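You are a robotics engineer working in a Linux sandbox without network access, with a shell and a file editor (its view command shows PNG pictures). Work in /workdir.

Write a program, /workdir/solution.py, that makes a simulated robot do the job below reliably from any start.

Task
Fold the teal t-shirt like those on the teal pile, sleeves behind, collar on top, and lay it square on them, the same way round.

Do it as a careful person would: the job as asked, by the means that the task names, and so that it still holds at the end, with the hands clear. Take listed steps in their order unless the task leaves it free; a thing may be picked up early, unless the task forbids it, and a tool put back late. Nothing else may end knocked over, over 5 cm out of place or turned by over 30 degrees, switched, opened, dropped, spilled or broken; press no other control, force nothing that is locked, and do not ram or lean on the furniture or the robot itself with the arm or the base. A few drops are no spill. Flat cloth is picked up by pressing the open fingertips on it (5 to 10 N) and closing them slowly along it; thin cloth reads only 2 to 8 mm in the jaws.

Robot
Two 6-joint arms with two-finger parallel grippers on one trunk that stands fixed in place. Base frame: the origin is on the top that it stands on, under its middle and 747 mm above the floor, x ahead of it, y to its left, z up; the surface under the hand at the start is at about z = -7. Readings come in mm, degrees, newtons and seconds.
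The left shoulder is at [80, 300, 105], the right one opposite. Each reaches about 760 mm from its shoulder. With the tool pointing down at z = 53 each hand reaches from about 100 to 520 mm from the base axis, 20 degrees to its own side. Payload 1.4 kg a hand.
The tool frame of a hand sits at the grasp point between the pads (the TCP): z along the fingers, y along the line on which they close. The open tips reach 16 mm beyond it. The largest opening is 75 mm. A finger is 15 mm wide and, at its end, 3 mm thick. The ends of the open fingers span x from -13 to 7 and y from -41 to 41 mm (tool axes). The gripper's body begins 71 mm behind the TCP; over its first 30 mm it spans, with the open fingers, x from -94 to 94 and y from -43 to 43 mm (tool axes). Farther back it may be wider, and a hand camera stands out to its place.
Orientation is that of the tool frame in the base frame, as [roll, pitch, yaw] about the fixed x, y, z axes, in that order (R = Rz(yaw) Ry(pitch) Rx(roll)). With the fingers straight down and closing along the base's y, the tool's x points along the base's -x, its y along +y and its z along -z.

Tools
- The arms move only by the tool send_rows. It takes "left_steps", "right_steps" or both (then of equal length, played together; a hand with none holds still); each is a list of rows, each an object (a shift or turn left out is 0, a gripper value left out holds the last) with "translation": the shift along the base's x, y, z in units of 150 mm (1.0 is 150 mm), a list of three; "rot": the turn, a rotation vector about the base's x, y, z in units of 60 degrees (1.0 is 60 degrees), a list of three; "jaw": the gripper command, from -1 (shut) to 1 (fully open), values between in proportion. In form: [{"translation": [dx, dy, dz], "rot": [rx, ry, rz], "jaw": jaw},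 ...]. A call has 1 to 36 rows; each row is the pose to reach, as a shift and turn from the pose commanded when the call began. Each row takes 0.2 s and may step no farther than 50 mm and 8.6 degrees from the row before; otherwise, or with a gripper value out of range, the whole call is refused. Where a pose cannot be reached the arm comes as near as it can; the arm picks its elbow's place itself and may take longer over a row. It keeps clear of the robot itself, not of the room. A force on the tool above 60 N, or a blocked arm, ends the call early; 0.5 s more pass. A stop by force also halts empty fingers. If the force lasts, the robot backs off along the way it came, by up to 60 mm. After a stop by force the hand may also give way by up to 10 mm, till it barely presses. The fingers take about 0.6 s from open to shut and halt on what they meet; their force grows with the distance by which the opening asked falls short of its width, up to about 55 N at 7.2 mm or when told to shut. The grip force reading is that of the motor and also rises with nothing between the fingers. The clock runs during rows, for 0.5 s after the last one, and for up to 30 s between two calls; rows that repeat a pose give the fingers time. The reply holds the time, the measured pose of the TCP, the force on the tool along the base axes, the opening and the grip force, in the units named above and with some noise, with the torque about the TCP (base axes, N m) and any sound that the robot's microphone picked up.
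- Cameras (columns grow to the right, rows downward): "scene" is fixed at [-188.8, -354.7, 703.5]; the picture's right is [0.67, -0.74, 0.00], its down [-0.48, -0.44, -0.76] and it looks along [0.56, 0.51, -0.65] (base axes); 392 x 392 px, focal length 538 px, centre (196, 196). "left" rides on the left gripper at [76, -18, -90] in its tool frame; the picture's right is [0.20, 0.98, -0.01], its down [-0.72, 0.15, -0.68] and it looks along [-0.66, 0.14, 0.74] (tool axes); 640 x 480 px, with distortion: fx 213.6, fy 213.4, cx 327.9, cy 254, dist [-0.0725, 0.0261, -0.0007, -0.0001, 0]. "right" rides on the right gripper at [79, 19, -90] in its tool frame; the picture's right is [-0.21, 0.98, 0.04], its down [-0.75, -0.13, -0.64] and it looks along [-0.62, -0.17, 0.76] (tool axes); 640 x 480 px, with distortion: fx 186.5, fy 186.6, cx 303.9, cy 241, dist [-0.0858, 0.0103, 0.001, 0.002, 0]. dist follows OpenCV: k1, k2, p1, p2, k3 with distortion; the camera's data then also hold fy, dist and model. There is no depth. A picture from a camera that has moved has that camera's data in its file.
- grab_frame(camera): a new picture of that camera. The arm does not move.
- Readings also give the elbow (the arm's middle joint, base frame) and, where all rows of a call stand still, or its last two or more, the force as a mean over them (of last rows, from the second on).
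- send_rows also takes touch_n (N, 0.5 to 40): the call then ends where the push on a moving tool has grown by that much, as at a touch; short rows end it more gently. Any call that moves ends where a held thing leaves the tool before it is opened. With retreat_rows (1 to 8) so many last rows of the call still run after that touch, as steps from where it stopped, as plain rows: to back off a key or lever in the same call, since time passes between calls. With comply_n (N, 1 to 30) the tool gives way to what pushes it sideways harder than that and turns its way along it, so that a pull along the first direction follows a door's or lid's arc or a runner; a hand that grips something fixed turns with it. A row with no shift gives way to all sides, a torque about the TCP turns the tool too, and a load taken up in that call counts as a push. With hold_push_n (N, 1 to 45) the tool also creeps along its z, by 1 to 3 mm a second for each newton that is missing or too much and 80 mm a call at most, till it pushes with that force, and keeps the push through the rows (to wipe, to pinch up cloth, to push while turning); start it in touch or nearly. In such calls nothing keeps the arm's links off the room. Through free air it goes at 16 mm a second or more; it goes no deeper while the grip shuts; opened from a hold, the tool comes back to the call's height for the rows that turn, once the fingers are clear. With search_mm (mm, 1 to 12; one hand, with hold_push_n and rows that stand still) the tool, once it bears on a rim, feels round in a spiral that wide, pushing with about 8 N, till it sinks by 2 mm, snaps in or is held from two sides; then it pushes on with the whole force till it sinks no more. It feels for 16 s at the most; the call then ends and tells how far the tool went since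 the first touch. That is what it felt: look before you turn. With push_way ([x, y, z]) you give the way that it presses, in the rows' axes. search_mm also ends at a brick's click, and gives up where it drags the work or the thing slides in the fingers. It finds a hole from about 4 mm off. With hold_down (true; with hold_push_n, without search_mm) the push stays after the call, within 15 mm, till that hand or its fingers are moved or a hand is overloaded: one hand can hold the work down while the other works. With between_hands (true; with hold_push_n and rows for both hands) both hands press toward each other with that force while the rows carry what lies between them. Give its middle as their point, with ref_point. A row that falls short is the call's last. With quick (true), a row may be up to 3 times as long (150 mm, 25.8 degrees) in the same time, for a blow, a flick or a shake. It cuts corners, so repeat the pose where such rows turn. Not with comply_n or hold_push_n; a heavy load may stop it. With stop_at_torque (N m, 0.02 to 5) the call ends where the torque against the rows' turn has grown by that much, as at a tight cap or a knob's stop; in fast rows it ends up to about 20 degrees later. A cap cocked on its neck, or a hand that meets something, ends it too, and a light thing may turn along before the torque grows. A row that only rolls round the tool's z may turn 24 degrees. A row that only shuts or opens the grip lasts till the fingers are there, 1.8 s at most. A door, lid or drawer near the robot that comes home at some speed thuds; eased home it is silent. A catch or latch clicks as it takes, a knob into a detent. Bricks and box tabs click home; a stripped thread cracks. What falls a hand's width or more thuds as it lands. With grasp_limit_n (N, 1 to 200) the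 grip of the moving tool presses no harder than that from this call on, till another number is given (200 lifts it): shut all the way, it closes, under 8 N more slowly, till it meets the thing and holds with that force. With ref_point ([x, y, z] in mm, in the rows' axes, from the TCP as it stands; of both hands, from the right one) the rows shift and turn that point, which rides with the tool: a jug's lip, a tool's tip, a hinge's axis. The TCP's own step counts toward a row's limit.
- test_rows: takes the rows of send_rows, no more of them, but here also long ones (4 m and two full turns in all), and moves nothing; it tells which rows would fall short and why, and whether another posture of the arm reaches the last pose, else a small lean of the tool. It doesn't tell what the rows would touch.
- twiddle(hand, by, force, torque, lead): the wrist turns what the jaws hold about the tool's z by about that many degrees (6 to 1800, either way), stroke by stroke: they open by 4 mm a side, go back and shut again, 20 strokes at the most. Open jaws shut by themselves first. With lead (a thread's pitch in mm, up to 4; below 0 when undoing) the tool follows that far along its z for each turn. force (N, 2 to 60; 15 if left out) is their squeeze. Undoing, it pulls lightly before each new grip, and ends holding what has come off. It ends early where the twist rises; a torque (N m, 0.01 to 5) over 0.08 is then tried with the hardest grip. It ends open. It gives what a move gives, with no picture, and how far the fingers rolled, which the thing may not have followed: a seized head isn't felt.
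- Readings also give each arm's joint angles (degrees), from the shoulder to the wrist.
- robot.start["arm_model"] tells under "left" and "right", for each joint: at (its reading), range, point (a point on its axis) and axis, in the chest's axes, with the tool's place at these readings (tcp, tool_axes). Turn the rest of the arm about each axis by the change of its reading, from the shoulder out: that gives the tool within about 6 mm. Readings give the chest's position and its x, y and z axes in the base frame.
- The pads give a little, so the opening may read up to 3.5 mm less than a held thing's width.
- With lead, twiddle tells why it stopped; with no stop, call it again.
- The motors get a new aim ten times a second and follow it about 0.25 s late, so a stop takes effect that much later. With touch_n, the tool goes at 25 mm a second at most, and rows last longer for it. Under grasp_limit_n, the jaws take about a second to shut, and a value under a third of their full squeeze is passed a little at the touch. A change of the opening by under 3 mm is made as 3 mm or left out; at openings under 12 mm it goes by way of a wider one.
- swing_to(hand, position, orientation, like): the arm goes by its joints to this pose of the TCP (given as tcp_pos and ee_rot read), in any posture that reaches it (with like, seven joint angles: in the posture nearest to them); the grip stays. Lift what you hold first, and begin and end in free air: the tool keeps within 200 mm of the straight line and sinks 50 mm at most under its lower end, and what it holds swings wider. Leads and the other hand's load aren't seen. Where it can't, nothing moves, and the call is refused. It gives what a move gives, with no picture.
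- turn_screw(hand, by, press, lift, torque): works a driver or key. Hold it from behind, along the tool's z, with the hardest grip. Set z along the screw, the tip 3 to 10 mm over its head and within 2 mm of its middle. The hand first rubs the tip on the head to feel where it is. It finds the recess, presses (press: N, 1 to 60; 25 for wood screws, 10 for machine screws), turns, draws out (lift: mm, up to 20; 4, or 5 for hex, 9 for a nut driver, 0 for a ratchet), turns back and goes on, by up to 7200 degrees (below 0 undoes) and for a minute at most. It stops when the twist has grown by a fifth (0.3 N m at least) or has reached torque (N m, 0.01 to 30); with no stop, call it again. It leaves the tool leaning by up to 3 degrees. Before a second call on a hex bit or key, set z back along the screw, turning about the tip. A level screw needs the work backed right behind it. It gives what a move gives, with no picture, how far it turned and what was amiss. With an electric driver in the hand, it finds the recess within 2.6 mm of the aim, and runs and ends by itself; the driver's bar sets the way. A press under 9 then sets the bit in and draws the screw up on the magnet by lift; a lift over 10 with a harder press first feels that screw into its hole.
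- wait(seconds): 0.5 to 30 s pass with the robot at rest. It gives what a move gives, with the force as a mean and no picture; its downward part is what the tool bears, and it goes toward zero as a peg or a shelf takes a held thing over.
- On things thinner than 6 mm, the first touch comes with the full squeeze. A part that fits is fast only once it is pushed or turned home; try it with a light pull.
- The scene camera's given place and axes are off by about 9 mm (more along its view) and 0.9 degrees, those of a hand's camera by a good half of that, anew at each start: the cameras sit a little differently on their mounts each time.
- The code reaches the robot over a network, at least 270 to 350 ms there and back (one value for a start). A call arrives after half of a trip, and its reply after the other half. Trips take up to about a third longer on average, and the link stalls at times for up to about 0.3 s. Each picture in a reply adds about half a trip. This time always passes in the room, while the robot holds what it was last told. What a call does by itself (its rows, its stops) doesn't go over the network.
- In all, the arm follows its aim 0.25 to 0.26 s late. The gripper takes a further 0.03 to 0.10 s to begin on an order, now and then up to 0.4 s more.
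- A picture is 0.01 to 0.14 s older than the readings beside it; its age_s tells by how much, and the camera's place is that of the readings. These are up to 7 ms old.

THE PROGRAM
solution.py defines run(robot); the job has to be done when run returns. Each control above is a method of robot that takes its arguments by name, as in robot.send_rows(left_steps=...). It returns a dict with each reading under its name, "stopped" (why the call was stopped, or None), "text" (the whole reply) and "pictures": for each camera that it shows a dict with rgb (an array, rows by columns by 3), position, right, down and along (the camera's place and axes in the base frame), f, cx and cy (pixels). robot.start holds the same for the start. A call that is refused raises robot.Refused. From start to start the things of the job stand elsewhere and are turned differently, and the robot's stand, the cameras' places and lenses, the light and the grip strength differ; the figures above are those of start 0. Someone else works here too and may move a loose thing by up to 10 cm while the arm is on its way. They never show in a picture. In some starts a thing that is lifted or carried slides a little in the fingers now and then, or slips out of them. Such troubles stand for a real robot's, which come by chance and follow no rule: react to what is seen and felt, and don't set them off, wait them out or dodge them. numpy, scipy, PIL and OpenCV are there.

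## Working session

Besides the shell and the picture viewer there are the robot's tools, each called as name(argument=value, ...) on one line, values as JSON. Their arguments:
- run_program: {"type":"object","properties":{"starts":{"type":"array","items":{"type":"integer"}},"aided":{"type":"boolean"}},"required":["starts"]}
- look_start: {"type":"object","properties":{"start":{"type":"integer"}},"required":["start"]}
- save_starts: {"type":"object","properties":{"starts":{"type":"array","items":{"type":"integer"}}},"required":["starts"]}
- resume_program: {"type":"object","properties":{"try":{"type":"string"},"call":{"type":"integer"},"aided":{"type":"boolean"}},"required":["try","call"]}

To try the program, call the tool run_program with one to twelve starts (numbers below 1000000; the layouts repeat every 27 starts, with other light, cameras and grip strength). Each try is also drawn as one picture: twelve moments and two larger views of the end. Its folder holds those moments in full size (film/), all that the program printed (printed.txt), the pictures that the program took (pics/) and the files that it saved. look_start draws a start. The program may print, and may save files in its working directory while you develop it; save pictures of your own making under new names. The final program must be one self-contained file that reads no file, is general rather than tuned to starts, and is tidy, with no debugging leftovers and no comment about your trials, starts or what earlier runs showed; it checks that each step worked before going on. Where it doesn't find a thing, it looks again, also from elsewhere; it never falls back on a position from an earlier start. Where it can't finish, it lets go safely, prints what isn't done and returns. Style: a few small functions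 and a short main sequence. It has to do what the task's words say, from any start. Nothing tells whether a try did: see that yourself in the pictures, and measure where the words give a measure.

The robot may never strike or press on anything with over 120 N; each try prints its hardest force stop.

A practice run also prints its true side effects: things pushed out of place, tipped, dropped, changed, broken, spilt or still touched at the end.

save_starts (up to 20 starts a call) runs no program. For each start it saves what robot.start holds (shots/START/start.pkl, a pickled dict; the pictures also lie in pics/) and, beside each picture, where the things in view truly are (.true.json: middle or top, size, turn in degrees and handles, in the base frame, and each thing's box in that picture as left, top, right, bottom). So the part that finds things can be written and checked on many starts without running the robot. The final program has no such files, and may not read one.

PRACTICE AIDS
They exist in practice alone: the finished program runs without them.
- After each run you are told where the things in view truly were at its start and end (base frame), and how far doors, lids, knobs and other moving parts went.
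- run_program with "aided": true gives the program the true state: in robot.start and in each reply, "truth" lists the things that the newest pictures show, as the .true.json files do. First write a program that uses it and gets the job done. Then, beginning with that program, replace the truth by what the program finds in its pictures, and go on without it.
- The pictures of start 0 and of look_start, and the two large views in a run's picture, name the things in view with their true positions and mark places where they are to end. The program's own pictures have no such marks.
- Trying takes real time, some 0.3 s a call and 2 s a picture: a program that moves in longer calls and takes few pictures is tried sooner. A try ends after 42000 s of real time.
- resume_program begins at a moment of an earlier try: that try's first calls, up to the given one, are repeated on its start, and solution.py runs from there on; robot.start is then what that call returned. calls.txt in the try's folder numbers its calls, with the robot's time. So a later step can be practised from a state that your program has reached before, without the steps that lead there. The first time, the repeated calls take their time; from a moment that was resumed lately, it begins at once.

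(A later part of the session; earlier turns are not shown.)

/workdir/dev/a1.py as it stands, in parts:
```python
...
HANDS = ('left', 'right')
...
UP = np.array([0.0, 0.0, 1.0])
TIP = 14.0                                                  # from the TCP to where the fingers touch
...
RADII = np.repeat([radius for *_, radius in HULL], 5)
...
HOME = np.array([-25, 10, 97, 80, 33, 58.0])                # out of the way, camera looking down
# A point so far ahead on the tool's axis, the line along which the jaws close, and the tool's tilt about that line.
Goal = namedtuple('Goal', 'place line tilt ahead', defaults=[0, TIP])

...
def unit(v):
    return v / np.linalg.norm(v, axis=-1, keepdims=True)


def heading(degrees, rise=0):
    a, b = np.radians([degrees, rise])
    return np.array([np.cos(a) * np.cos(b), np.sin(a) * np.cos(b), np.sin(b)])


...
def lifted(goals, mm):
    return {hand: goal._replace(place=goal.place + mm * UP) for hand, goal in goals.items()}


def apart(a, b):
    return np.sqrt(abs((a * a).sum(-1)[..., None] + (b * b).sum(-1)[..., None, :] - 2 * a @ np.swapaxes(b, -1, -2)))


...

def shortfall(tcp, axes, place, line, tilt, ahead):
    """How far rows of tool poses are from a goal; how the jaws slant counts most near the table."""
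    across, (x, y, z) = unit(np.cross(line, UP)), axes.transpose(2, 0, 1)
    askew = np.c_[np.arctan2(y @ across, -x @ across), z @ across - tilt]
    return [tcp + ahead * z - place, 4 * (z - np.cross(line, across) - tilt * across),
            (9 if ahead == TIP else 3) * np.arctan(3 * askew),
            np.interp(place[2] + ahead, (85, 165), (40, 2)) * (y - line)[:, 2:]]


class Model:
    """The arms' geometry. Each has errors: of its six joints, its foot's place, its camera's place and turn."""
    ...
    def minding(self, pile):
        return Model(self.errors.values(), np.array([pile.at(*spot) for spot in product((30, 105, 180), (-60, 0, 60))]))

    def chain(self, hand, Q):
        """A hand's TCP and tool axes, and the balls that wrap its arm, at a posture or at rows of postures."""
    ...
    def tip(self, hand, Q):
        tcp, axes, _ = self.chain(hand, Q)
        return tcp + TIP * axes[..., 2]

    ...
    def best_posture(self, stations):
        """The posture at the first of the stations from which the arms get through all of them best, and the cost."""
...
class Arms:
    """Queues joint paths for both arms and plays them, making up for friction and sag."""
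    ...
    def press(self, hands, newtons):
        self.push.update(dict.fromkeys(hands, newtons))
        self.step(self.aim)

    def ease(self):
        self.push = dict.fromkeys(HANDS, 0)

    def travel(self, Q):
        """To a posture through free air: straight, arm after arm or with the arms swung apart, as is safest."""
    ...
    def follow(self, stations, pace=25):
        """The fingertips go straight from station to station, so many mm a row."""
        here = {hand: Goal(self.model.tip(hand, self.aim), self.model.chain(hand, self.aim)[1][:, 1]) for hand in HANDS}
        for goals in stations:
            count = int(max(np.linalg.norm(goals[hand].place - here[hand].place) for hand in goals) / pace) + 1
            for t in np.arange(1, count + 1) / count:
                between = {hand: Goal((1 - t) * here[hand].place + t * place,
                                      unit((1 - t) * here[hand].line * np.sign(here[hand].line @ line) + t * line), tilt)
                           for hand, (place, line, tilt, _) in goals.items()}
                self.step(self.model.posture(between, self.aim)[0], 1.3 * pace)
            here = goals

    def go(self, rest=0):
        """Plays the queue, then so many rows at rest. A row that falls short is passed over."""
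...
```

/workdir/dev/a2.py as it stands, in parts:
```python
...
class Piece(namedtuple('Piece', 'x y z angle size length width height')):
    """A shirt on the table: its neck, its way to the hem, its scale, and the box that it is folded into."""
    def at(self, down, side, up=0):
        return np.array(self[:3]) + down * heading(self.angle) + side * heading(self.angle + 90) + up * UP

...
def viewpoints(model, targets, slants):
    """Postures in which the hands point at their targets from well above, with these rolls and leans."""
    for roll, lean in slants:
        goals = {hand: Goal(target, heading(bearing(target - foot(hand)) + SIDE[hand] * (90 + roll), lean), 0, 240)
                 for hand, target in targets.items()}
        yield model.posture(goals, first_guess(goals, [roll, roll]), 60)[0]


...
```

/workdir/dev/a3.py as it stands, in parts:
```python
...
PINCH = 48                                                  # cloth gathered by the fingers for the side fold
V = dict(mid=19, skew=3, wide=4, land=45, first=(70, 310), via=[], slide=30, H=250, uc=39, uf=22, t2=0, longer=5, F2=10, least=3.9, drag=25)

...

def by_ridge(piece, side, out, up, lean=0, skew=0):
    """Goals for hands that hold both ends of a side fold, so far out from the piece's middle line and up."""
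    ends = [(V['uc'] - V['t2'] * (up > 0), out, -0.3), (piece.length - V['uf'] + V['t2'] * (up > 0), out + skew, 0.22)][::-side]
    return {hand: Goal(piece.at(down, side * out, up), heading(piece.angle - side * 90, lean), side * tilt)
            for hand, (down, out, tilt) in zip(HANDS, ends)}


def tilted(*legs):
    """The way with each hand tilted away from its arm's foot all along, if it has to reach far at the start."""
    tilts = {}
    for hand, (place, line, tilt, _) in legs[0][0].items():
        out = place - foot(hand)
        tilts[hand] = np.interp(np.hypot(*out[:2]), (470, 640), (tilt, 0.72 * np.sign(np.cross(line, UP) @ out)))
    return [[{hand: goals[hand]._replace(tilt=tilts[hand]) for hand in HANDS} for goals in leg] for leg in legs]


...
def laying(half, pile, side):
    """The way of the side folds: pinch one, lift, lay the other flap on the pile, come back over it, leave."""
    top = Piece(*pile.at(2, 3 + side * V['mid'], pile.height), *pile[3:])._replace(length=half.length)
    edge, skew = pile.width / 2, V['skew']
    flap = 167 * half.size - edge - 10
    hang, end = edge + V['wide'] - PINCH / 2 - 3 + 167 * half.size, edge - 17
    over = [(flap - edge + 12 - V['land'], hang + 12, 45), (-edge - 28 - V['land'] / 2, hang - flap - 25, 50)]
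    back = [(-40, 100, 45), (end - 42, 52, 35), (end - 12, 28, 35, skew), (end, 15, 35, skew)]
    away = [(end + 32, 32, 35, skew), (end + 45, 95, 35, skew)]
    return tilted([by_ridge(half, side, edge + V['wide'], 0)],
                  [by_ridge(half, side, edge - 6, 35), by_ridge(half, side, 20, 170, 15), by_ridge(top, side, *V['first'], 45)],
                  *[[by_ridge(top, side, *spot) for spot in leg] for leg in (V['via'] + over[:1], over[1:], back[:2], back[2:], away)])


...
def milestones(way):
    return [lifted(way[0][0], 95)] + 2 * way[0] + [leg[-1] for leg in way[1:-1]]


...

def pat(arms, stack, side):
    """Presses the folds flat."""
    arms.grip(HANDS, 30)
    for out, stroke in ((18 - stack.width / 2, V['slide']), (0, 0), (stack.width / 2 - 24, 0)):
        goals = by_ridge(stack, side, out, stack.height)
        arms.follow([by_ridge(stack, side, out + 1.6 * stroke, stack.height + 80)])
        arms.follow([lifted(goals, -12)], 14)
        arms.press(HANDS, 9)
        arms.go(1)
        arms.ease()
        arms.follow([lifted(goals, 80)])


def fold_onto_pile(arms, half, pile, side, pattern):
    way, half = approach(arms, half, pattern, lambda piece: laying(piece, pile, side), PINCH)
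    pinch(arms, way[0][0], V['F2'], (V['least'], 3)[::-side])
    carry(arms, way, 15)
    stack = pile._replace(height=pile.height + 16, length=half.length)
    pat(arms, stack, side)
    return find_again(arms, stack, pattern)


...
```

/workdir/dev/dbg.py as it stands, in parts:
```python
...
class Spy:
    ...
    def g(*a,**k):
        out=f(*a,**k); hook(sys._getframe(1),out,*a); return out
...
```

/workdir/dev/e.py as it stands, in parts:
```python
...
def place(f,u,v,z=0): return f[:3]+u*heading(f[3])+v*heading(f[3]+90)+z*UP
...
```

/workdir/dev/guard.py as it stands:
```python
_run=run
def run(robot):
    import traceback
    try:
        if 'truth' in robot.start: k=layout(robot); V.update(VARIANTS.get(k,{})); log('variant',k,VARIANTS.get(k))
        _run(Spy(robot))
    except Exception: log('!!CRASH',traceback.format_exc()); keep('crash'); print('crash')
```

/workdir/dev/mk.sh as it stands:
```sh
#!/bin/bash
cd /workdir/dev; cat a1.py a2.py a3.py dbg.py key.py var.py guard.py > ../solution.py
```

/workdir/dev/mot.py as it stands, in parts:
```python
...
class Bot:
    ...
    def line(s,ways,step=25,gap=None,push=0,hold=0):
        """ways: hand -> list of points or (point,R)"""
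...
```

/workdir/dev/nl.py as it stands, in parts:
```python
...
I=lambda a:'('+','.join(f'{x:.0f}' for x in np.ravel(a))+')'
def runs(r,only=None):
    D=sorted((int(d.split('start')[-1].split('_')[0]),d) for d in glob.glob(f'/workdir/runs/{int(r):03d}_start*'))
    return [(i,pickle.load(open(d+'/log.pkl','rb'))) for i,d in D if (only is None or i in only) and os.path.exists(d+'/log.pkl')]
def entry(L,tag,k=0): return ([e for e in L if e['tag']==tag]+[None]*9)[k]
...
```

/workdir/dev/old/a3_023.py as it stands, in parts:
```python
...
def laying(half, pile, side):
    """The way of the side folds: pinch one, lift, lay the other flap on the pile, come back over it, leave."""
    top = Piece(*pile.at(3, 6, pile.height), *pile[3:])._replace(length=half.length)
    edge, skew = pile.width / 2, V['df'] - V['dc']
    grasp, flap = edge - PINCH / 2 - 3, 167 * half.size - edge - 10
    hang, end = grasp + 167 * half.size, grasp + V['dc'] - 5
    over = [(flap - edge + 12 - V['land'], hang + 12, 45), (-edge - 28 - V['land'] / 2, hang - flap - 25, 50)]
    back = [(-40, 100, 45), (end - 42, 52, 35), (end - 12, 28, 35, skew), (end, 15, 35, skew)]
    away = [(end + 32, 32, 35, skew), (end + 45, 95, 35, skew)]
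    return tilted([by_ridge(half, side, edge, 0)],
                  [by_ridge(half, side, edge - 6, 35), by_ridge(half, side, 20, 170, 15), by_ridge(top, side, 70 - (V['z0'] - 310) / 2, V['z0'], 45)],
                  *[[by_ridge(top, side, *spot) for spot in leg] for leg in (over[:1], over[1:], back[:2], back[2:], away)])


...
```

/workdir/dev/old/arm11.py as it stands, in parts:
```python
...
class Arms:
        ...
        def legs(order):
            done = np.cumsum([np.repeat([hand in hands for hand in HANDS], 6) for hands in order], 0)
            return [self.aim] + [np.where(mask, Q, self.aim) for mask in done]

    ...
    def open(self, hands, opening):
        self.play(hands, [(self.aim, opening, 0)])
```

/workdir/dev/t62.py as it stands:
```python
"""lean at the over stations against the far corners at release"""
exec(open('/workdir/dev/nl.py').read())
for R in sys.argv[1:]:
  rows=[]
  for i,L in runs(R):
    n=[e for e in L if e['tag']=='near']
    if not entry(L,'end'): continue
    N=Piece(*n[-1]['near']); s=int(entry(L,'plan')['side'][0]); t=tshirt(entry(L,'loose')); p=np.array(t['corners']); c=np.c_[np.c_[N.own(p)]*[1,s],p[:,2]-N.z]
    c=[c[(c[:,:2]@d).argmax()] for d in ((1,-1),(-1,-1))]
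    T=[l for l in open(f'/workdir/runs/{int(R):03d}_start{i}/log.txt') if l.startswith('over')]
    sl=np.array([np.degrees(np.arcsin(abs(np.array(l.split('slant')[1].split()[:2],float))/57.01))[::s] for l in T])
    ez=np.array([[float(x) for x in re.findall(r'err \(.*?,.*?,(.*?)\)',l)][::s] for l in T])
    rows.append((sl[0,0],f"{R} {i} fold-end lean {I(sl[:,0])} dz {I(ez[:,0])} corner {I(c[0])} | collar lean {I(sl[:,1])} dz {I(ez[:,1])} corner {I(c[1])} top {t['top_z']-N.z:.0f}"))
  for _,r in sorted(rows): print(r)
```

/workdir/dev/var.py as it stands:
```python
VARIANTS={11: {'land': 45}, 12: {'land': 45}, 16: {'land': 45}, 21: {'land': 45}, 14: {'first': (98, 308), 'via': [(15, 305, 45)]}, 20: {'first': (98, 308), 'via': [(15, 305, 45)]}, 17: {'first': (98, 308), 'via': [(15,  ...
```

```bash
cd /workdir/dev; export OMP_NUM_THREADS=1; for f in a1 a2 a3; do cp $f.py old/${f}_024.py; done
python3 - <<'E'
s=open('a1.py').read()
s=s.replace("""            np.interp(place[2] + ahead, (85, 165), (40, 2)) * (y - line)[:, 2:]]""","""            np.interp(place[2] + ahead, (85, 165), (40, V['wl'] if abs(line[2]) > 0.6 else 2)) * (y - line)[:, 2:]]""")
open('a1.py','w').write(s)
s=open('a3.py').read()
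s=s.replace("V = dict(mid=19, skew=3, wide=4, land=45, first=(70, 310), via=[], slide=30,","V = dict(wl=40, lean=45, mid=11, skew=3, wide=-3, land=38, far=(-139, 90), first=(70, 310),")
s=s.replace("over = [(flap - edge + 12 - V['land'], hang + 12, 45), (-edge - 28 - V['land'] / 2, hang - flap - 25, 50)]","over = [(flap - edge + 12 - V['land'], hang + 12, V['lean']), (V['far'][0], hang - V['far'][1], 50)]")
s=s.replace("(V['via'] + over[:1],","(over[:1],")
open('a3.py','w').write(s)
E
cat > t63.py <<'E'
"""t63.py RUN 'dict(...)'...: kinematic replay of the side folds: lean, miss, clearance"""
exec(open('/workdir/dev/nl.py').read())
RS=[(i,entry(L,'half')['errors'],entry(L,'half')['half'],entry(L,'near')['near'],int(entry(L,'plan')['side'][0])) for i,L in runs(sys.argv[1]) if entry(L,'near')]
V0=dict(V)
for arg in sys.argv[2:]:
  V.update(V0); V.update(eval(arg)); print(arg)
  for i,E,H,N,side in RS:
    H,N=Piece(*H),Piece(*N); M=Model(E).minding(N); way=laying(H,N,side); A=Arms.__new__(Arms); A.model=M; A.aim,c=M.best_posture(milestones(way)); A.slack=np.zeros(12); A.push=dict(left=0,right=0); A.jaws=A.push; A.queue=[]; s=f'{i} cost {c:.0f}'; jump=0
    for k,leg in enumerate(way[:-1]):
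        A.queue=[]; A.follow(leg,15); Q=np.array(A.queue)[:,:12]; b={h:M.chain(h,Q)[2] for h in HANDS}; gap=((apart(b['left'],b['right'])-RADII).min(-1)-RADII).min()
        if k: jump=max(jump,abs(np.diff(Q,axis=0)).max())
        if k in (1,2,3): s+=f" | lean {I([np.degrees(np.arcsin(abs(M.chain(h,A.aim)[1][2,1]))) for h in HANDS])} miss {I([np.linalg.norm(M.tip(h,A.aim)-leg[-1][h].place) for h in HANDS])} gap {gap:.0f}"
    print(s,f'jump {jump:.0f}')
E
python3 t63.py 24 "dict(wl=2)" "dict(wl=40,land=15,far=(-205,105))"
```

```text
dict(wl=2)
1085 cost 108 | lean (70,46) miss (0,0) gap 28 | lean (61,42) miss (0,0) gap 35 | lean (64,45) miss (0,0) gap 37 jump 14
1091 cost 305 | lean (74,75) miss (0,1) gap 22 | lean (74,62) miss (0,0) gap 19 | lean (83,47) miss (0,0) gap 24 jump 13
1092 cost 309 | lean (84,73) miss (0,0) gap 23 | lean (82,59) miss (0,0) gap 27 | lean (87,43) miss (0,0) gap 24 jump 14
1094 cost 95 | lean (80,66) miss (0,0) gap 26 | lean (45,65) miss (0,0) gap 29 | lean (40,60) miss (0,0) gap 29 jump 10
1095 cost 270 | lean (75,59) miss (0,0) gap 19 | lean (87,46) miss (0,0) gap 19 | lean (84,35) miss (0,0) gap 27 jump 16
1096 cost 211 | lean (62,57) miss (0,0) gap 52 | lean (46,48) miss (0,0) gap 74 | lean (49,50) miss (0,0) gap 52 jump 8
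1097 cost 75 | lean (57,77) miss (0,0) gap 26 | lean (45,65) miss (0,0) gap 31 | lean (40,60) miss (0,0) gap 31 jump 10
1098 cost 79 | lean (54,72) miss (0,0) gap 25 | lean (37,57) miss (0,0) gap 31 | lean (39,59) miss (0,0) gap 29 jump 11
1100 cost 66 | lean (89,64) miss (0,0) gap 26 | lean (83,55) miss (0,0) gap 28 | lean (79,49) miss (0,0) gap 29 jump 10
1101 cost 129 | lean (46,75) miss (0,0) gap 29 | lean (39,60) miss (0,0) gap 32 | lean (39,59) miss (0,0) gap 29 jump 6
1102 cost 84 | lean (46,68) miss (0,0) gap 27 | lean (36,56) miss (0,0) gap 30 | lean (39,59) miss (0,0) gap 33 jump 8
1104 cost 92 | lean (46,75) miss (0,0) gap 30 | lean (39,59) miss (0,0) gap 29 | lean (39,59) miss (0,0) gap 29 jump 6
dict(wl=40,land=15,far=(-205,105))
1085 cost 152 | lean (47,45) miss (0,0) gap 28 | lean (46,44) miss (0,0) gap 25 | lean (50,58) miss (0,1) gap 33 jump 8
1091 cost 420 | lean (45,48) miss (0,0) gap 22 | lean (45,46) miss (1,1) gap 24 | lean (50,50) miss (1,1) gap 18 jump 12
1092 cost 409 | lean (47,47) miss (0,0) gap 22 | lean (45,46) miss (1,1) gap 25 | lean (50,50) miss (1,1) gap 21 jump 10
1094 cost 151 | lean (50,48) miss (0,0) gap 26 | lean (45,49) miss (0,0) gap 33 | lean (49,51) miss (0,0) gap 24 jump 8
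1095 cost 359 | lean (45,46) miss (1,1) gap 19 | lean (45,45) miss (1,1) gap 20 | lean (50,50) miss (1,1) gap 23 jump 16
1096 cost 578 | lean (53,40) miss (1,1) gap 52 | lean (45,45) miss (0,0) gap 77 | lean (50,50) miss (0,0) gap 52 jump 7
1097 cost 162 | lean (46,49) miss (0,0) gap 26 | lean (45,50) miss (0,0) gap 29 | lean (49,53) miss (0,0) gap 26 jump 10
1098 cost 140 | lean (49,49) miss (0,0) gap 27 | lean (45,48) miss (0,0) gap 26 | lean (49,51) miss (0,0) gap 24 jump 11
1100 cost 122 | lean (45,51) miss (0,0) gap 21 | lean (45,49) miss (0,0) gap 26 | lean (49,54) miss (0,0) gap 24 jump 11
1101 cost 194 | lean (46,49) miss (0,0) gap 29 | lean (45,49) miss (0,0) gap 26 | lean (49,51) miss (0,0) gap 24 jump 8
1102 cost 128 | lean (46,50) miss (0,0) gap 27 | lean (44,47) miss (0,0) gap 26 | lean (49,51) miss (0,0) gap 26 jump 7
1104 cost 155 | lean (46,49) miss (0,0) gap 30 | lean (45,49) miss (0,0) gap 26 | lean (49,51) miss (0,0) gap 24 jump 8
```

```bash
cd /workdir/dev; export OMP_NUM_THREADS=1; python3 - <<'E'
s=open('t63.py').read()
s=s.replace("miss {I([np.linalg.norm(M.tip(h,A.aim)-leg[-1][h].place) for h in HANDS])}","tw {I([tw(M.chain(h,A.aim)[1],leg[-1][h]) for h in HANDS])}")
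s=s.replace("V0=dict(V)","""V0=dict(V)
def tw(R,g):
    a=unit(np.cross(g.line,UP)); x,y,z=R.T
    return (np.degrees(np.arctan2(y@a,-x@a))+90)%180-90, np.degrees(np.arcsin(z@a)-np.arcsin(g.tilt))""")
open('t63.py','w').write(s)
E
python3 t63.py 24 "dict(wl=2)" "dict(wl=25,land=15,far=(-190,95))"
```

```text
dict(wl=2)
1085 cost 108 | lean (70,46) tw (-0,7,0,-0) gap 28 | lean (61,42) tw (0,0,0,-1) gap 35 | lean (64,45) tw (0,0,0,-1) gap 37 jump 14
1091 cost 305 | lean (74,75) tw (1,4,1,-11) gap 22 | lean (74,62) tw (1,3,1,-5) gap 19 | lean (83,47) tw (1,2,0,-3) gap 24 jump 13
1092 cost 309 | lean (84,73) tw (1,3,0,-16) gap 23 | lean (82,59) tw (1,3,1,-7) gap 27 | lean (87,43) tw (1,2,0,-2) gap 24 jump 14
1094 cost 95 | lean (80,66) tw (-0,-2,0,-16) gap 26 | lean (45,65) tw (-0,0,-0,-1) gap 29 | lean (40,60) tw (-0,0,-0,-0) gap 29 jump 10
1095 cost 270 | lean (75,59) tw (1,1,0,-4) gap 19 | lean (87,46) tw (1,1,0,-2) gap 19 | lean (84,35) tw (1,1,0,-2) gap 27 jump 16
1096 cost 211 | lean (62,57) tw (0,-1,0,-5) gap 52 | lean (46,48) tw (-0,-0,-0,-10) gap 74 | lean (49,50) tw (0,-0,0,0) gap 52 jump 8
1097 cost 75 | lean (57,77) tw (-0,-1,-0,-4) gap 26 | lean (45,65) tw (-0,0,-0,-1) gap 31 | lean (40,60) tw (-0,0,-0,-0) gap 31 jump 10
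1098 cost 79 | lean (54,72) tw (-0,-1,-0,-4) gap 25 | lean (37,57) tw (-0,0,-0,-0) gap 31 | lean (39,59) tw (-0,0,-0,-0) gap 29 jump 11
1100 cost 66 | lean (89,64) tw (0,2,0,-3) gap 26 | lean (83,55) tw (0,2,0,-2) gap 28 | lean (79,49) tw (0,1,0,-1) gap 29 jump 10
1101 cost 129 | lean (46,75) tw (-0,-0,-0,-2) gap 29 | lean (39,60) tw (-0,0,-0,-0) gap 32 | lean (39,59) tw (-0,0,-0,-0) gap 29 jump 6
1102 cost 84 | lean (46,68) tw (-0,-0,-0,-1) gap 27 | lean (36,56) tw (-0,0,-0,-0) gap 30 | lean (39,59) tw (-0,0,-0,-0) gap 33 jump 8
1104 cost 92 | lean (46,75) tw (-0,-0,-0,-1) gap 30 | lean (39,59) tw (-0,0,-0,-0) gap 29 | lean (39,59) tw (-0,0,-0,-0) gap 29 jump 6
dict(wl=25,land=15,far=(-190,95))
1085 cost 138 | lean (51,45) tw (-1,12,0,0) gap 28 | lean (47,43) tw (0,2,1,-4) gap 29 | lean (50,56) tw (0,2,2,-5) gap 31 jump 8
1091 cost 416 | lean (45,55) tw (-0,1,2,-24) gap 22 | lean (44,48) tw (-0,6,0,-15) gap 24 | lean (50,50) tw (-0,7,0,-13) gap 22 jump 12
1092 cost 407 | lean (47,52) tw (-0,1,1,-28) gap 23 | lean (44,47) tw (-0,6,0,-14) gap 26 | lean (50,50) tw (-0,7,0,-12) gap 23 jump 10
1094 cost 138 | lean (52,55) tw (-0,-3,2,-22) gap 26 | lean (44,54) tw (-0,1,1,-8) gap 30 | lean (48,52) tw (-1,4,-0,-2) gap 26 jump 8
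1095 cost 359 | lean (45,47) tw (-0,6,0,-12) gap 19 | lean (45,45) tw (-0,7,0,-10) gap 22 | lean (50,50) tw (-0,7,0,-10) gap 23 jump 16
1096 cost 1046 | lean (57,40) tw (-1,-4,-83,-22) gap 57 | lean (45,82) tw (-0,-0,0,-32) gap 120 | lean (50,83) tw (0,-0,-1,-3) gap 94 jump 9
1097 cost 141 | lean (46,71) tw (-0,-0,1,-8) gap 26 | lean (44,57) tw (-0,1,1,-7) gap 32 | lean (48,55) tw (-1,3,-0,-3) gap 26 jump 10
1098 cost 128 | lean (49,61) tw (-0,-1,2,-12) gap 26 | lean (44,51) tw (-1,2,0,-4) gap 29 | lean (48,52) tw (-1,4,-0,-2) gap 27 jump 11
1100 cost 102 | lean (45,60) tw (-0,0,1,-6) gap 21 | lean (43,52) tw (-1,2,0,-4) gap 25 | lean (48,55) tw (-1,3,-0,-2) gap 28 jump 12
1101 cost 181 | lean (46,64) tw (-0,-0,2,-10) gap 29 | lean (44,53) tw (-0,2,0,-5) gap 30 | lean (48,52) tw (-1,4,-0,-2) gap 27 jump 7
1102 cost 117 | lean (46,58) tw (-0,0,1,-7) gap 27 | lean (43,49) tw (-1,3,-0,-3) gap 25 | lean (48,52) tw (-1,4,-0,-2) gap 28 jump 6
1104 cost 141 | lean (46,63) tw (-0,-0,1,-9) gap 27 | lean (44,52) tw (-1,2,0,-5) gap 29 | lean (48,52) tw (-1,4,-0,-2) gap 28 jump 7
```

```bash
cd /workdir/dev; export OMP_NUM_THREADS=1; python3 - <<'E'
s=open('a1.py').read()
s=s.replace("(40, V['wl'] if abs(line[2]) > 0.6 else 2))","(40, firm))")
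s=s.replace("def shortfall(tcp, axes, place, line, tilt, ahead):","def shortfall(tcp, axes, place, line, tilt, firm, ahead):")
s=s.replace("""# A point so far ahead on the tool's axis, the line along which the jaws close, and the tool's tilt about that line.
Goal = namedtuple('Goal', 'place line tilt ahead', defaults=[0, TIP])""","""# A place for a point so far ahead on the tool's axis, the line along which the jaws close, the tool's tilt about
# that line, and how firmly the line's slope is kept high above the table.
Goal = namedtuple('Goal', 'place line tilt firm ahead', defaults=[0, 2, TIP])""")
s=s.replace("""                between = {hand: Goal((1 - t) * here[hand].place + t * place,
                                      unit((1 - t) * here[hand].line * np.sign(here[hand].line @ line) + t * line), tilt)
                           for hand, (place, line, tilt, _) in goals.items()}
""","""                between = {hand: blend(here[hand], goal, t) for hand, goal in goals.items()}
""")
s=s.replace("""def apart(a, b):""","""def blend(a, b, part):
    line = (1 - part) * a.line * np.sign(a.line @ b.line) + part * b.line
    return b._replace(place=(1 - part) * a.place + part * b.place, line=unit(line))


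def apart(a, b):""")
open('a1.py','w').write(s)
s=open('a2.py').read()
s=s.replace("lean), 0, 240)","lean), ahead=240)")
open('a2.py','w').write(s)
s=open('a3.py').read()
old=s[s.index("    ends = [(V['uc']"):s.index("def tilted")]
s=s.replace(old,"""    ends = [(39, out, -0.3, 2), (piece.length - 22, out + skew, 0.22, V['wl'] if lean > 35 else 2)][::-side]
    return {hand: Goal(piece.at(down, side * out, up), heading(piece.angle - side * 90, lean), side * tilt, firm)
            for hand, (down, out, tilt, firm) in zip(HANDS, ends)}


""")
s=s.replace("for hand, (place, line, tilt, _) in legs[0][0].items():","for hand, (place, line, tilt, *_) in legs[0][0].items():")
open('a3.py','w').write(s)
E
python3 t63.py 24 "dict(wl=20,land=15,far=(-190,95))" "dict(wl=12,lean=42,land=15,far=(-205,105))"
```

```text
dict(wl=20,land=15,far=(-190,95))
1085 cost 113 | lean (70,45) tw (-0,7,0,0) gap 28 | lean (63,44) tw (0,0,0,-1) gap 31 | lean (74,57) tw (0,1,1,-1) gap 38 jump 8
1091 cost 316 | lean (44,76) tw (-1,3,-1,-11) gap 15 | lean (41,87) tw (-1,2,-1,-4) gap 26 | lean (47,82) tw (-1,2,-1,-1) gap 29 jump 17
1092 cost 325 | lean (48,74) tw (-1,1,-1,-16) gap 18 | lean (39,78) tw (-1,3,-1,-6) gap 27 | lean (47,83) tw (-1,2,-1,-1) gap 24 jump 12
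1094 cost 100 | lean (52,61) tw (-0,-3,0,-19) gap 21 | lean (45,66) tw (0,-0,-0,-1) gap 29 | lean (48,67) tw (-0,1,-0,-0) gap 29 jump 10
1095 cost 281 | lean (39,73) tw (-1,5,-1,-3) gap 17 | lean (42,89) tw (-0,1,-1,-1) gap 30 | lean (47,84) tw (-0,1,-1,-1) gap 24 jump 17
1096 cost 229 | lean (58,57) tw (-1,-3,0,-5) gap 52 | lean (45,36) tw (-0,-0,-0,-13) gap 74 | lean (50,49) tw (0,-0,0,0) gap 50 jump 8
1097 cost 80 | lean (51,76) tw (-0,-3,0,-4) gap 26 | lean (45,65) tw (-0,0,-0,-1) gap 34 | lean (49,68) tw (-0,1,-0,-0) gap 29 jump 8
1098 cost 82 | lean (49,72) tw (-0,-2,0,-4) gap 17 | lean (44,62) tw (-0,1,-0,-0) gap 31 | lean (49,67) tw (-0,1,-0,-0) gap 30 jump 14
1100 cost 68 | lean (45,66) tw (0,-0,-0,-1) gap 26 | lean (44,63) tw (-0,1,-0,-0) gap 31 | lean (49,68) tw (-0,1,-0,-0) gap 32 jump 9
1101 cost 130 | lean (46,75) tw (-0,-0,-0,-2) gap 29 | lean (44,62) tw (-0,1,-0,-0) gap 30 | lean (49,68) tw (-0,1,-0,-0) gap 30 jump 8
1102 cost 86 | lean (46,68) tw (-0,-0,-0,-1) gap 27 | lean (44,63) tw (-0,1,-0,-0) gap 32 | lean (49,68) tw (-0,1,-0,-0) gap 32 jump 11
1104 cost 94 | lean (46,75) tw (-0,-0,-0,-1) gap 30 | lean (44,62) tw (-0,1,-0,-0) gap 30 | lean (49,68) tw (-0,1,-0,-0) gap 30 jump 8
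dict(wl=12,lean=42,land=15,far=(-205,105))
1085 cost 114 | lean (70,45) tw (-0,7,0,-0) gap 28 | lean (59,40) tw (0,0,0,-1) gap 35 | lean (77,60) tw (0,1,1,-1) gap 36 jump 9
1091 cost 313 | lean (44,76) tw (-1,3,-1,-11) gap 15 | lean (34,82) tw (-1,2,-1,-3) gap 28 | lean (43,86) tw (-1,2,-1,-1) gap 29 jump 17
1092 cost 320 | lean (48,74) tw (-1,2,-1,-16) gap 18 | lean (31,75) tw (-1,3,-1,-4) gap 27 | lean (43,86) tw (-1,2,-1,-1) gap 23 jump 26
1094 cost 98 | lean (53,61) tw (-0,-2,0,-19) gap 26 | lean (42,66) tw (-0,-0,-0,-1) gap 30 | lean (47,66) tw (-0,1,-0,-0) gap 29 jump 10
1095 cost 278 | lean (75,59) tw (1,1,0,-4) gap 19 | lean (85,45) tw (0,1,0,-1) gap 25 | lean (89,43) tw (1,1,0,-2) gap 24 jump 18
1096 cost 223 | lean (60,57) tw (-0,-2,0,-5) gap 52 | lean (42,34) tw (-0,-0,-0,-13) gap 74 | lean (50,49) tw (0,-0,0,0) gap 51 jump 8
1097 cost 79 | lean (55,77) tw (-0,-2,0,-4) gap 26 | lean (42,65) tw (-0,-0,-0,-1) gap 35 | lean (47,66) tw (-0,1,-0,-0) gap 29 jump 8
1098 cost 81 | lean (49,72) tw (-0,-2,0,-4) gap 27 | lean (39,58) tw (-0,1,-0,-0) gap 35 | lean (47,66) tw (-0,1,-0,-0) gap 30 jump 14
1100 cost 68 | lean (45,66) tw (0,-0,-0,-1) gap 22 | lean (39,58) tw (-0,1,-0,-0) gap 30 | lean (47,66) tw (-0,1,-0,-0) gap 32 jump 11
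1101 cost 130 | lean (46,75) tw (-0,-0,-0,-2) gap 29 | lean (40,59) tw (-0,1,-0,-0) gap 33 | lean (47,66) tw (-0,1,-0,-0) gap 29 jump 7
1102 cost 86 | lean (46,68) tw (-0,-0,-0,-1) gap 27 | lean (39,58) tw (-0,1,-0,-0) gap 32 | lean (47,66) tw (-0,1,-0,-0) gap 31 jump 12
1104 cost 94 | lean (46,75) tw (-0,-0,-0,-1) gap 30 | lean (39,58) tw (-0,1,-0,-0) gap 34 | lean (47,66) tw (-0,1,-0,-0) gap 29 jump 8
```

```bash
cd /workdir/dev; export OMP_NUM_THREADS=1; python3 - <<'E'
s=open('a1.py').read()
s=s.replace("(40, firm))","(40, 2))").replace("tilt, firm, ahead","tilt, trail, ahead")
s=s.replace("""# that line, and how firmly the line's slope is kept high above the table.
Goal = namedtuple('Goal', 'place line tilt firm ahead', defaults=[0, 2, TIP])""","""# that line, and the length of cloth that stands out of the jaws and is to stay in place however the hand leans.
Goal = namedtuple('Goal', 'place line tilt trail ahead', defaults=[0, 0, TIP])""")
s=s.replace("""    return [tcp + ahead * z - place, 4 * (z - np.cross(line, across) - tilt * across),
""","""    return [tcp + ahead * z + trail * np.cross(y - line, across) - place,
            4 * (z - np.cross(line, across) - tilt * across),
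""")
open('a1.py','w').write(s)
s=open('a3.py').read()
old=s[s.index("def by_ridge"):s.index("def tilted")]
s=s.replace(old,'''def by_ridge(piece, side, out, up, lean=0, skew=0, trail=0):
    """Goals for hands that hold both ends of a side fold, so far out from the piece's middle line and up."""
    ends = [(39, out, -0.3), (piece.length - 22, out + skew, 0.22)][::-side]
    return {hand: Goal(piece.at(down, side * out, up), heading(piece.angle - side * 90, lean), side * tilt, trail)
            for hand, (down, out, tilt) in zip(HANDS, ends)}


''')
s=s.replace("hang + 12, V['lean'])","hang + 12, 50, 0, 38)")
s=s.replace("V = dict(wl=40, lean=45, mid=11, skew=3, wide=-3, land=38, far=(-139, 90),","V = dict(mid=9, skew=3, wide=-2, land=25, far=(-133, 90),")
old=s[s.index("def pat("):s.index("def fold_onto_pile")]
s=s.replace(old,'''def pat(arms, stack, side):
    """Presses the side folds flat with the left hand."""
    spots = [{'left': Goal(stack.at(down, side * out, stack.height), heading(stack.angle))}
             for out, down in product((-42, -72, 38, 70), (168, 66))]
    arms.jaws['left'] = 52
    arms.travel(arms.model.best_posture([lifted(spots[0], 75)] + spots[::3])[0])
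    for goals in spots:
        arms.follow([lifted(goals, 55)])
        arms.follow([lifted(goals, -12)], 14)
        arms.press(goals, 9)
        arms.go(1)
        arms.ease()
        arms.follow([lifted(goals, 55)])


''')
open('a3.py','w').write(s)
B=dict(land=12,far=(-180,90)); C=dict(land=12,far=(-205,105))
open('var.py','w').write('VARIANTS='+repr({**dict.fromkeys((0,3,7,10),dict(land=25)),**dict.fromkeys((1,4,8,19),B),**dict.fromkeys((2,6,9,13),C)})+'\n')
E
cat fk.sh; (timeout 560 ./fk.sh 0 9 19 2 2>&1 | cut -c1-200 | tail -40)
```

```text
#!/bin/bash
cd /workdir/dev; ./mk.sh; export OMP_NUM_THREADS=1 OPENBLAS_NUM_THREADS=1; A=("$@"); n=$(( (${#A[@]}+1)/2 ))
python3 fake.py ${A[@]:0:$n} > /tmp/a 2>&1 & python3 fake.py ${A[@]:$n} > /tmp/b 2>&1; wait; cat /tmp/a /tmp/b
0 sim 261 cpu 48 (387,331,-5) (420,180,80) (375,-135,42) 1 (0,37,29) (24,7,2,1,7,7) 139s:PILE-5l4 140s:PILE-30l4 145s:PILE-22l4
9 sim 266 cpu 44 (362,438,48) (370,180,80) (390,-135,42) 1 (0,35,52) (14,14,1,2,8,7) 140s:PILE-6l4 142s:PILE-12l4 147s:PILE-6l4
19 sim 262 cpu 31 (378,412,-70) (395,180,-70) (390,-135,-28) -1 (0,53,94) (8,3,1,2,2,1)
2 sim 264 cpu 42 (431,335,-6) (420,180,80) (375,-135,42) 1 (0,37,29) (24,7,1,2,8,7) 140s:PILE-5l4 141s:PILE-30l4 146s:PILE-22l4
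```

```bash
cd /workdir/dev; export OMP_NUM_THREADS=1; python3 t63.py 24 "dict(land=12,far=(-205,105))" | cut -c1-170; ./mk.sh; cat var.py
```

```text
dict(land=12,far=(-205,105))
1085 cost 103 | lean (71,46) tw (-0,6,0,-0) gap 28 | lean (59,44) tw (0,0,0,-0) gap 38 | lean (77,61) tw (0,1,1,-1) gap 38 jump 8
1091 cost 295 | lean (74,75) tw (1,4,1,-10) gap 22 | lean (86,62) tw (1,1,1,-5) gap 4 | lean (81,51) tw (1,2,1,-3) gap 27 jump 19
1092 cost 303 | lean (84,73) tw (1,3,0,-15) gap 23 | lean (89,60) tw (1,2,1,-7) gap 27 | lean (86,45) tw (1,2,0,-3) gap 27 jump 18
1094 cost 94 | lean (80,67) tw (-0,-2,0,-15) gap 25 | lean (87,63) tw (0,1,0,-2) gap 29 | lean (78,47) tw (0,1,0,-1) gap 29 jump 18
1095 cost 262 | lean (75,60) tw (1,1,0,-4) gap 20 | lean (82,47) tw (0,0,0,-1) gap 19 | lean (89,43) tw (1,1,0,-2) gap 26 jump 16
1096 cost 214 | lean (61,57) tw (0,-1,0,-5) gap 52 | lean (50,46) tw (-0,-0,-0,-14) gap 73 | lean (50,50) tw (-0,-0,0,0) gap 53 jump 7
1097 cost 74 | lean (57,77) tw (-0,-1,-0,-4) gap 27 | lean (49,64) tw (0,0,-0,-0) gap 35 | lean (42,62) tw (-0,0,-0,-0) gap 32 jump 10
1098 cost 80 | lean (53,72) tw (-0,-1,-0,-4) gap 24 | lean (43,58) tw (-0,0,-0,-0) gap 35 | lean (40,61) tw (-0,0,-0,-0) gap 30 jump 10
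1100 cost 66 | lean (89,64) tw (0,2,0,-3) gap 26 | lean (79,54) tw (0,1,0,-1) gap 30 | lean (86,58) tw (0,2,0,-2) gap 28 jump 11
1101 cost 130 | lean (46,75) tw (-0,-0,-0,-2) gap 29 | lean (44,59) tw (-0,0,-0,-0) gap 34 | lean (41,61) tw (-0,0,-0,-0) gap 32 jump 8
1102 cost 87 | lean (46,67) tw (0,-0,-0,-1) gap 27 | lean (42,57) tw (-0,0,-0,-0) gap 32 | lean (40,61) tw (-0,0,-0,-0) gap 33 jump 6
1104 cost 94 | lean (46,75) tw (0,-0,-0,-1) gap 30 | lean (43,58) tw (-0,0,-0,-0) gap 34 | lean (41,61) tw (-0,0,-0,-0) gap 32 jump 7
VARIANTS={0: {'land': 25}, 3: {'land': 25}, 7: {'land': 25}, 10: {'land': 25}, 1: {'land': 12, 'far': (-180, 90)}, 4: {'land': 12, 'far': (-180, 90)}, 8: {'land': 12, 'far': (-180, 90)}, 19: {'land': 12, 'far': (-180, 90)}, 2: {'land': 12, 'far': (-205, 105)}, 6: {'land': 12, 'far': (-205, 105)}, 9: {'land': 12, 'far': (-205, 105)}, 13: {'land': 12, 'far': (-205, 105)}}
```

run_program(starts=[1620,1621,1622,1623,1624,1626,1627,1628,1629,1630,1633,1639], aided=true)

```text
start 1620: the program ran to its end; ended at 347 s after 145 calls; force stops 0; side effects: none; picture: runs/025_start1620/film.png
truly, at the start (base frame, mm): teal t-shirt middle [320.0, -64.0, -5.0], its own corners (two of the hem, then the upper outer ends) [[555.0, -226.0, -6.0], [548.0, 107.0, -5.0], [201.0, 186.0, -5.0], [210.0, -318.0, -5.0]], the middle of its top edge [117.0, -68.0, -6.0], 100% lying open; folded teal t-shirt middle [379.0, 332.0, 22.0]; folded teal t-shirt middle [385.0, 326.0, 2.0]
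truly, at the end (base frame, mm): teal t-shirt middle [404.0, 332.0, 29.0], its own corners (two of the hem, then the upper outer ends) [[341.0, 332.0, 22.0], [290.0, 355.0, 25.0], [377.0, 288.0, 31.0], [396.0, 351.0, 24.0]], the middle of its top edge [288.0, 331.0, 33.0], 30% lying open; folded teal t-shirt middle [380.0, 349.0, 14.0]; folded teal t-shirt middle [387.0, 346.0, -1.0]

start 1621: the program ran to its end; ended at 194 s after 78 calls; force stops 0; side effects: none; picture: runs/025_start1621/film.png
truly, at the start (base frame, mm): teal t-shirt middle [304.0, -23.0, 1.0], its own corners (two of the hem, then the upper outer ends) [[544.0, -177.0, 1.0], [527.0, 156.0, 1.0], [177.0, 223.0, 1.0], [203.0, -280.0, 1.0]], the middle of its top edge [102.0, -33.0, 1.0], 100% lying open; folded teal t-shirt middle [391.0, 409.0, 29.0]; folded teal t-shirt middle [396.0, 403.0, 9.0]
truly, at the end (base frame, mm): teal t-shirt middle [383.0, -148.0, 6.0], its own corners (two of the hem, then the upper outer ends) [[364.0, -319.0, 2.0], [215.0, -63.0, 0.0], [289.0, 43.0, 0.0], [474.0, -302.0, 0.0]], the middle of its top edge [284.0, -199.0, 6.0], 55% lying open; folded teal t-shirt middle [391.0, 406.0, 28.0]; folded teal t-shirt middle [396.0, 400.0, 9.0]
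Not done: a t-shirt that should lie smooth, with its print on top, was not found

start 1622: the program ran to its end; ended at 358 s after 147 calls; force stops 0; side effects: none; picture: runs/025_start1622/film.png
truly, at the start (base frame, mm): teal t-shirt middle [339.0, -9.0, -6.0], its own corners (two of the hem, then the upper outer ends) [[562.0, -186.0, -6.0], [579.0, 146.0, -6.0], [237.0, 249.0, -5.0], [212.0, -255.0, -5.0]], the middle of its top edge [137.0, 1.0, -6.0], 100% lying open; folded teal t-shirt middle [423.0, 336.0, 22.0]; folded teal t-shirt middle [429.0, 329.0, 2.0]
truly, at the end (base frame, mm): teal t-shirt middle [440.0, 309.0, 22.0], its own corners (two of the hem, then the upper outer ends) [[353.0, 236.0, -6.0], [334.0, 338.0, 26.0], [432.0, 283.0, 22.0], [432.0, 256.0, 24.0]], the middle of its top edge [326.0, 318.0, 33.0], 35% lying open; folded teal t-shirt middle [429.0, 345.0, 14.0]; folded teal t-shirt middle [437.0, 343.0, -1.0]

start 1623: the program ran to its end; ended at 314 s after 124 calls; force stops 0; side effects: none; picture: runs/025_start1623/film.png
truly, at the start (base frame, mm): teal t-shirt middle [359.0, 56.0, 1.0], its own corners (two of the hem, then the upper outer ends) [[618.0, -64.0, 1.0], [556.0, 263.0, 1.0], [200.0, 283.0, 2.0], [294.0, -213.0, 2.0]], the middle of its top edge [160.0, 18.0, 1.0], 100% lying open; folded teal t-shirt middle [419.0, 488.0, 29.0]; folded teal t-shirt middle [427.0, 486.0, 9.0]
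truly, at the end (base frame, mm): teal t-shirt middle [437.0, 502.0, 39.0], its own corners (two of the hem, then the upper outer ends) [[375.0, 488.0, 29.0], [346.0, 496.0, 29.0], [428.0, 441.0, 43.0], [420.0, 511.0, 29.0]], the middle of its top edge [326.0, 469.0, 33.0], 29% lying open; folded teal t-shirt middle [420.0, 504.0, 20.0]; folded teal t-shirt middle [429.0, 503.0, 6.0]

start 1624: the program ran to its end; ended at 299 s after 123 calls; force stops 0; side effects: none; picture: runs/025_start1624/film.png
truly, at the start (base frame, mm): teal t-shirt middle [314.0, -7.0, -2.0], its own corners (two of the hem, then the upper outer ends) [[561.0, -150.0, -3.0], [528.0, 181.0, -2.0], [176.0, 232.0, -2.0], [225.0, -270.0, -2.0]], the middle of its top edge [112.0, -27.0, -3.0], 100% lying open; folded teal t-shirt middle [319.0, 423.0, 25.0]; folded teal t-shirt middle [325.0, 417.0, 5.0]
truly, at the end (base frame, mm): teal t-shirt middle [318.0, 408.0, 34.0], its own corners (two of the hem, then the upper outer ends) [[236.0, 366.0, 25.0], [215.0, 417.0, 30.0], [304.0, 355.0, 34.0], [284.0, 419.0, 27.0]], the middle of its top edge [207.0, 404.0, 34.0], 28% lying open; folded teal t-shirt middle [305.0, 418.0, 17.0]; folded teal t-shirt middle [313.0, 415.0, 3.0]

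start 1626: the program ran to its end; ended at 323 s after 134 calls; force stops 0; side effects: none; picture: runs/025_start1626/film.png
truly, at the start (base frame, mm): teal t-shirt middle [316.0, 39.0, -6.0], its own corners (two of the hem, then the upper outer ends) [[586.0, -54.0, -6.0], [490.0, 265.0, -6.0], [134.0, 248.0, -5.0], [279.0, -235.0, -5.0]], the middle of its top edge [122.0, -19.0, -6.0], 100% lying open; folded teal t-shirt middle [367.0, 472.0, 22.0]; folded teal t-shirt middle [374.0, 467.0, 2.0]
truly, at the end (base frame, mm): teal t-shirt middle [395.0, 469.0, 30.0], its own corners (two of the hem, then the upper outer ends) [[309.0, 427.0, 23.0], [287.0, 481.0, 24.0], [385.0, 419.0, 33.0], [356.0, 473.0, 22.0]], the middle of its top edge [285.0, 468.0, 28.0], 29% lying open; folded teal t-shirt middle [386.0, 483.0, 13.0]; folded teal t-shirt middle [393.0, 479.0, -1.0]

start 1627: the program ran to its end; ended at 328 s after 134 calls; force stops 0; side effects: none; picture: runs/025_start1627/film.png
truly, at the start (base frame, mm): teal t-shirt middle [301.0, -50.0, 2.0], its own corners (two of the hem, then the upper outer ends) [[524.0, -228.0, 1.0], [541.0, 105.0, 2.0], [199.0, 208.0, 2.0], [174.0, -296.0, 2.0]], the middle of its top edge [99.0, -39.0, 1.0], 100% lying open; folded teal t-shirt middle [398.0, 363.0, 29.0]; folded teal t-shirt middle [405.0, 359.0, 9.0]
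truly, at the end (base frame, mm): teal t-shirt middle [431.0, 345.0, 36.0], its own corners (two of the hem, then the upper outer ends) [[364.0, 324.0, 29.0], [332.0, 332.0, 32.0], [421.0, 286.0, 39.0], [442.0, 365.0, 28.0]], the middle of its top edge [318.0, 312.0, 40.0], 29% lying open; folded teal t-shirt middle [407.0, 349.0, 21.0]; folded teal t-shirt middle [415.0, 348.0, 6.0]

start 1628: the program ran to its end; ended at 328 s after 136 calls; force stops 0; side effects: none; picture: runs/025_start1628/film.png
truly, at the start (base frame, mm): teal t-shirt middle [317.0, 21.0, -4.0], its own corners (two of the hem, then the upper outer ends) [[573.0, -106.0, -5.0], [518.0, 223.0, -4.0], [163.0, 251.0, -3.0], [245.0, -247.0, -3.0]], the middle of its top edge [117.0, -12.0, -5.0], 100% lying open; folded teal t-shirt middle [429.0, 405.0, 24.0]; folded teal t-shirt middle [435.0, 399.0, 4.0]
truly, at the end (base frame, mm): teal t-shirt middle [444.0, 407.0, 32.0], its own corners (two of the hem, then the upper outer ends) [[368.0, 399.0, 26.0], [327.0, 416.0, 29.0], [424.0, 350.0, 31.0], [415.0, 420.0, 25.0]], the middle of its top edge [328.0, 407.0, 34.0], 30% lying open; folded teal t-shirt middle [430.0, 414.0, 15.0]; folded teal t-shirt middle [438.0, 411.0, 1.0]

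start 1629: the program ran to its end; ended at 331 s after 136 calls; force stops 0; side effects: none; picture: runs/025_start1629/film.png
truly, at the start (base frame, mm): teal t-shirt middle [392.0, -12.0, -2.0], its own corners (two of the hem, then the upper outer ends) [[638.0, -156.0, -2.0], [607.0, 175.0, -2.0], [254.0, 229.0, -1.0], [301.0, -273.0, -1.0]], the middle of its top edge [190.0, -30.0, -2.0], 100% lying open; folded teal t-shirt middle [357.0, 432.0, 26.0]; folded teal t-shirt middle [366.0, 433.0, 6.0]
truly, at the end (base frame, mm): teal t-shirt middle [383.0, 434.0, 33.0], its own corners (two of the hem, then the upper outer ends) [[327.0, 388.0, 28.0], [291.0, 382.0, 30.0], [397.0, 380.0, 34.0], [387.0, 452.0, 25.0]], the middle of its top edge [291.0, 364.0, 37.0], 29% lying open; folded teal t-shirt middle [353.0, 440.0, 17.0]; folded teal t-shirt middle [362.0, 441.0, 3.0]

start 1630: the program ran to its end; ended at 301 s after 123 calls; force stops 0; side effects: none; picture: runs/025_start1630/film.png
truly, at the start (base frame, mm): teal t-shirt middle [323.0, -27.0, -1.0], its own corners (two of the hem, then the upper outer ends) [[576.0, -159.0, -1.0], [529.0, 171.0, -1.0], [174.0, 207.0, 0.0], [247.0, -292.0, -1.0]], the middle of its top edge [123.0, -56.0, -1.0], 100% lying open; folded teal t-shirt middle [394.0, 439.0, 27.0]; folded teal t-shirt middle [398.0, 432.0, 7.0]
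truly, at the end (base frame, mm): teal t-shirt middle [390.0, 440.0, 35.0], its own corners (two of the hem, then the upper outer ends) [[305.0, 431.0, 28.0], [281.0, 460.0, 30.0], [368.0, 389.0, 36.0], [375.0, 463.0, 27.0]], the middle of its top edge [274.0, 447.0, 35.0], 30% lying open; folded teal t-shirt middle [383.0, 451.0, 4.0]

start 1633: the program ran to its end; ended at 331 s after 135 calls; force stops 0; side effects: none; picture: runs/025_start1633/film.png
truly, at the start (base frame, mm): teal t-shirt middle [301.0, -10.0, 1.0], its own corners (two of the hem, then the upper outer ends) [[543.0, -157.0, 0.0], [515.0, 175.0, 0.0], [187.0, 121.0, 10.0], [200.0, -266.0, 0.0]], the middle of its top edge [103.0, -18.0, 0.0], 100% lying open; folded teal t-shirt middle [395.0, 347.0, 28.0]; folded teal t-shirt middle [401.0, 341.0, 8.0]
truly, at the end (base frame, mm): teal t-shirt middle [410.0, 344.0, 36.0], its own corners (two of the hem, then the upper outer ends) [[323.0, 306.0, 30.0], [321.0, 358.0, 30.0], [406.0, 296.0, 44.0], [389.0, 342.0, 29.0]], the middle of its top edge [299.0, 345.0, 40.0], 29% lying open; folded teal t-shirt middle [400.0, 355.0, 20.0]; folded teal t-shirt middle [406.0, 352.0, 5.0]

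start 1639: the program ran to its end; ended at 304 s after 122 calls; force stops 0; side effects: none; picture: runs/025_start1639/film.png
truly, at the start (base frame, mm): teal t-shirt middle [327.0, -19.0, 0.0], its own corners (two of the hem, then the upper outer ends) [[558.0, -187.0, 0.0], [560.0, 146.0, 0.0], [214.0, 234.0, 1.0], [211.0, -270.0, 1.0]], the middle of its top edge [125.0, -18.0, 0.0], 100% lying open; folded teal t-shirt middle [375.0, 420.0, 28.0]; folded teal t-shirt middle [372.0, 412.0, 8.0]
truly, at the end (base frame, mm): teal t-shirt middle [387.0, 388.0, 37.0], its own corners (two of the hem, then the upper outer ends) [[305.0, 471.0, 32.0], [360.0, 462.0, 32.0], [350.0, 381.0, 28.0], [407.0, 445.0, 38.0]], the middle of its top edge [325.0, 482.0, 39.0], 29% lying open; folded teal t-shirt middle [381.0, 398.0, 20.0]; folded teal t-shirt middle [378.0, 393.0, 5.0]
```

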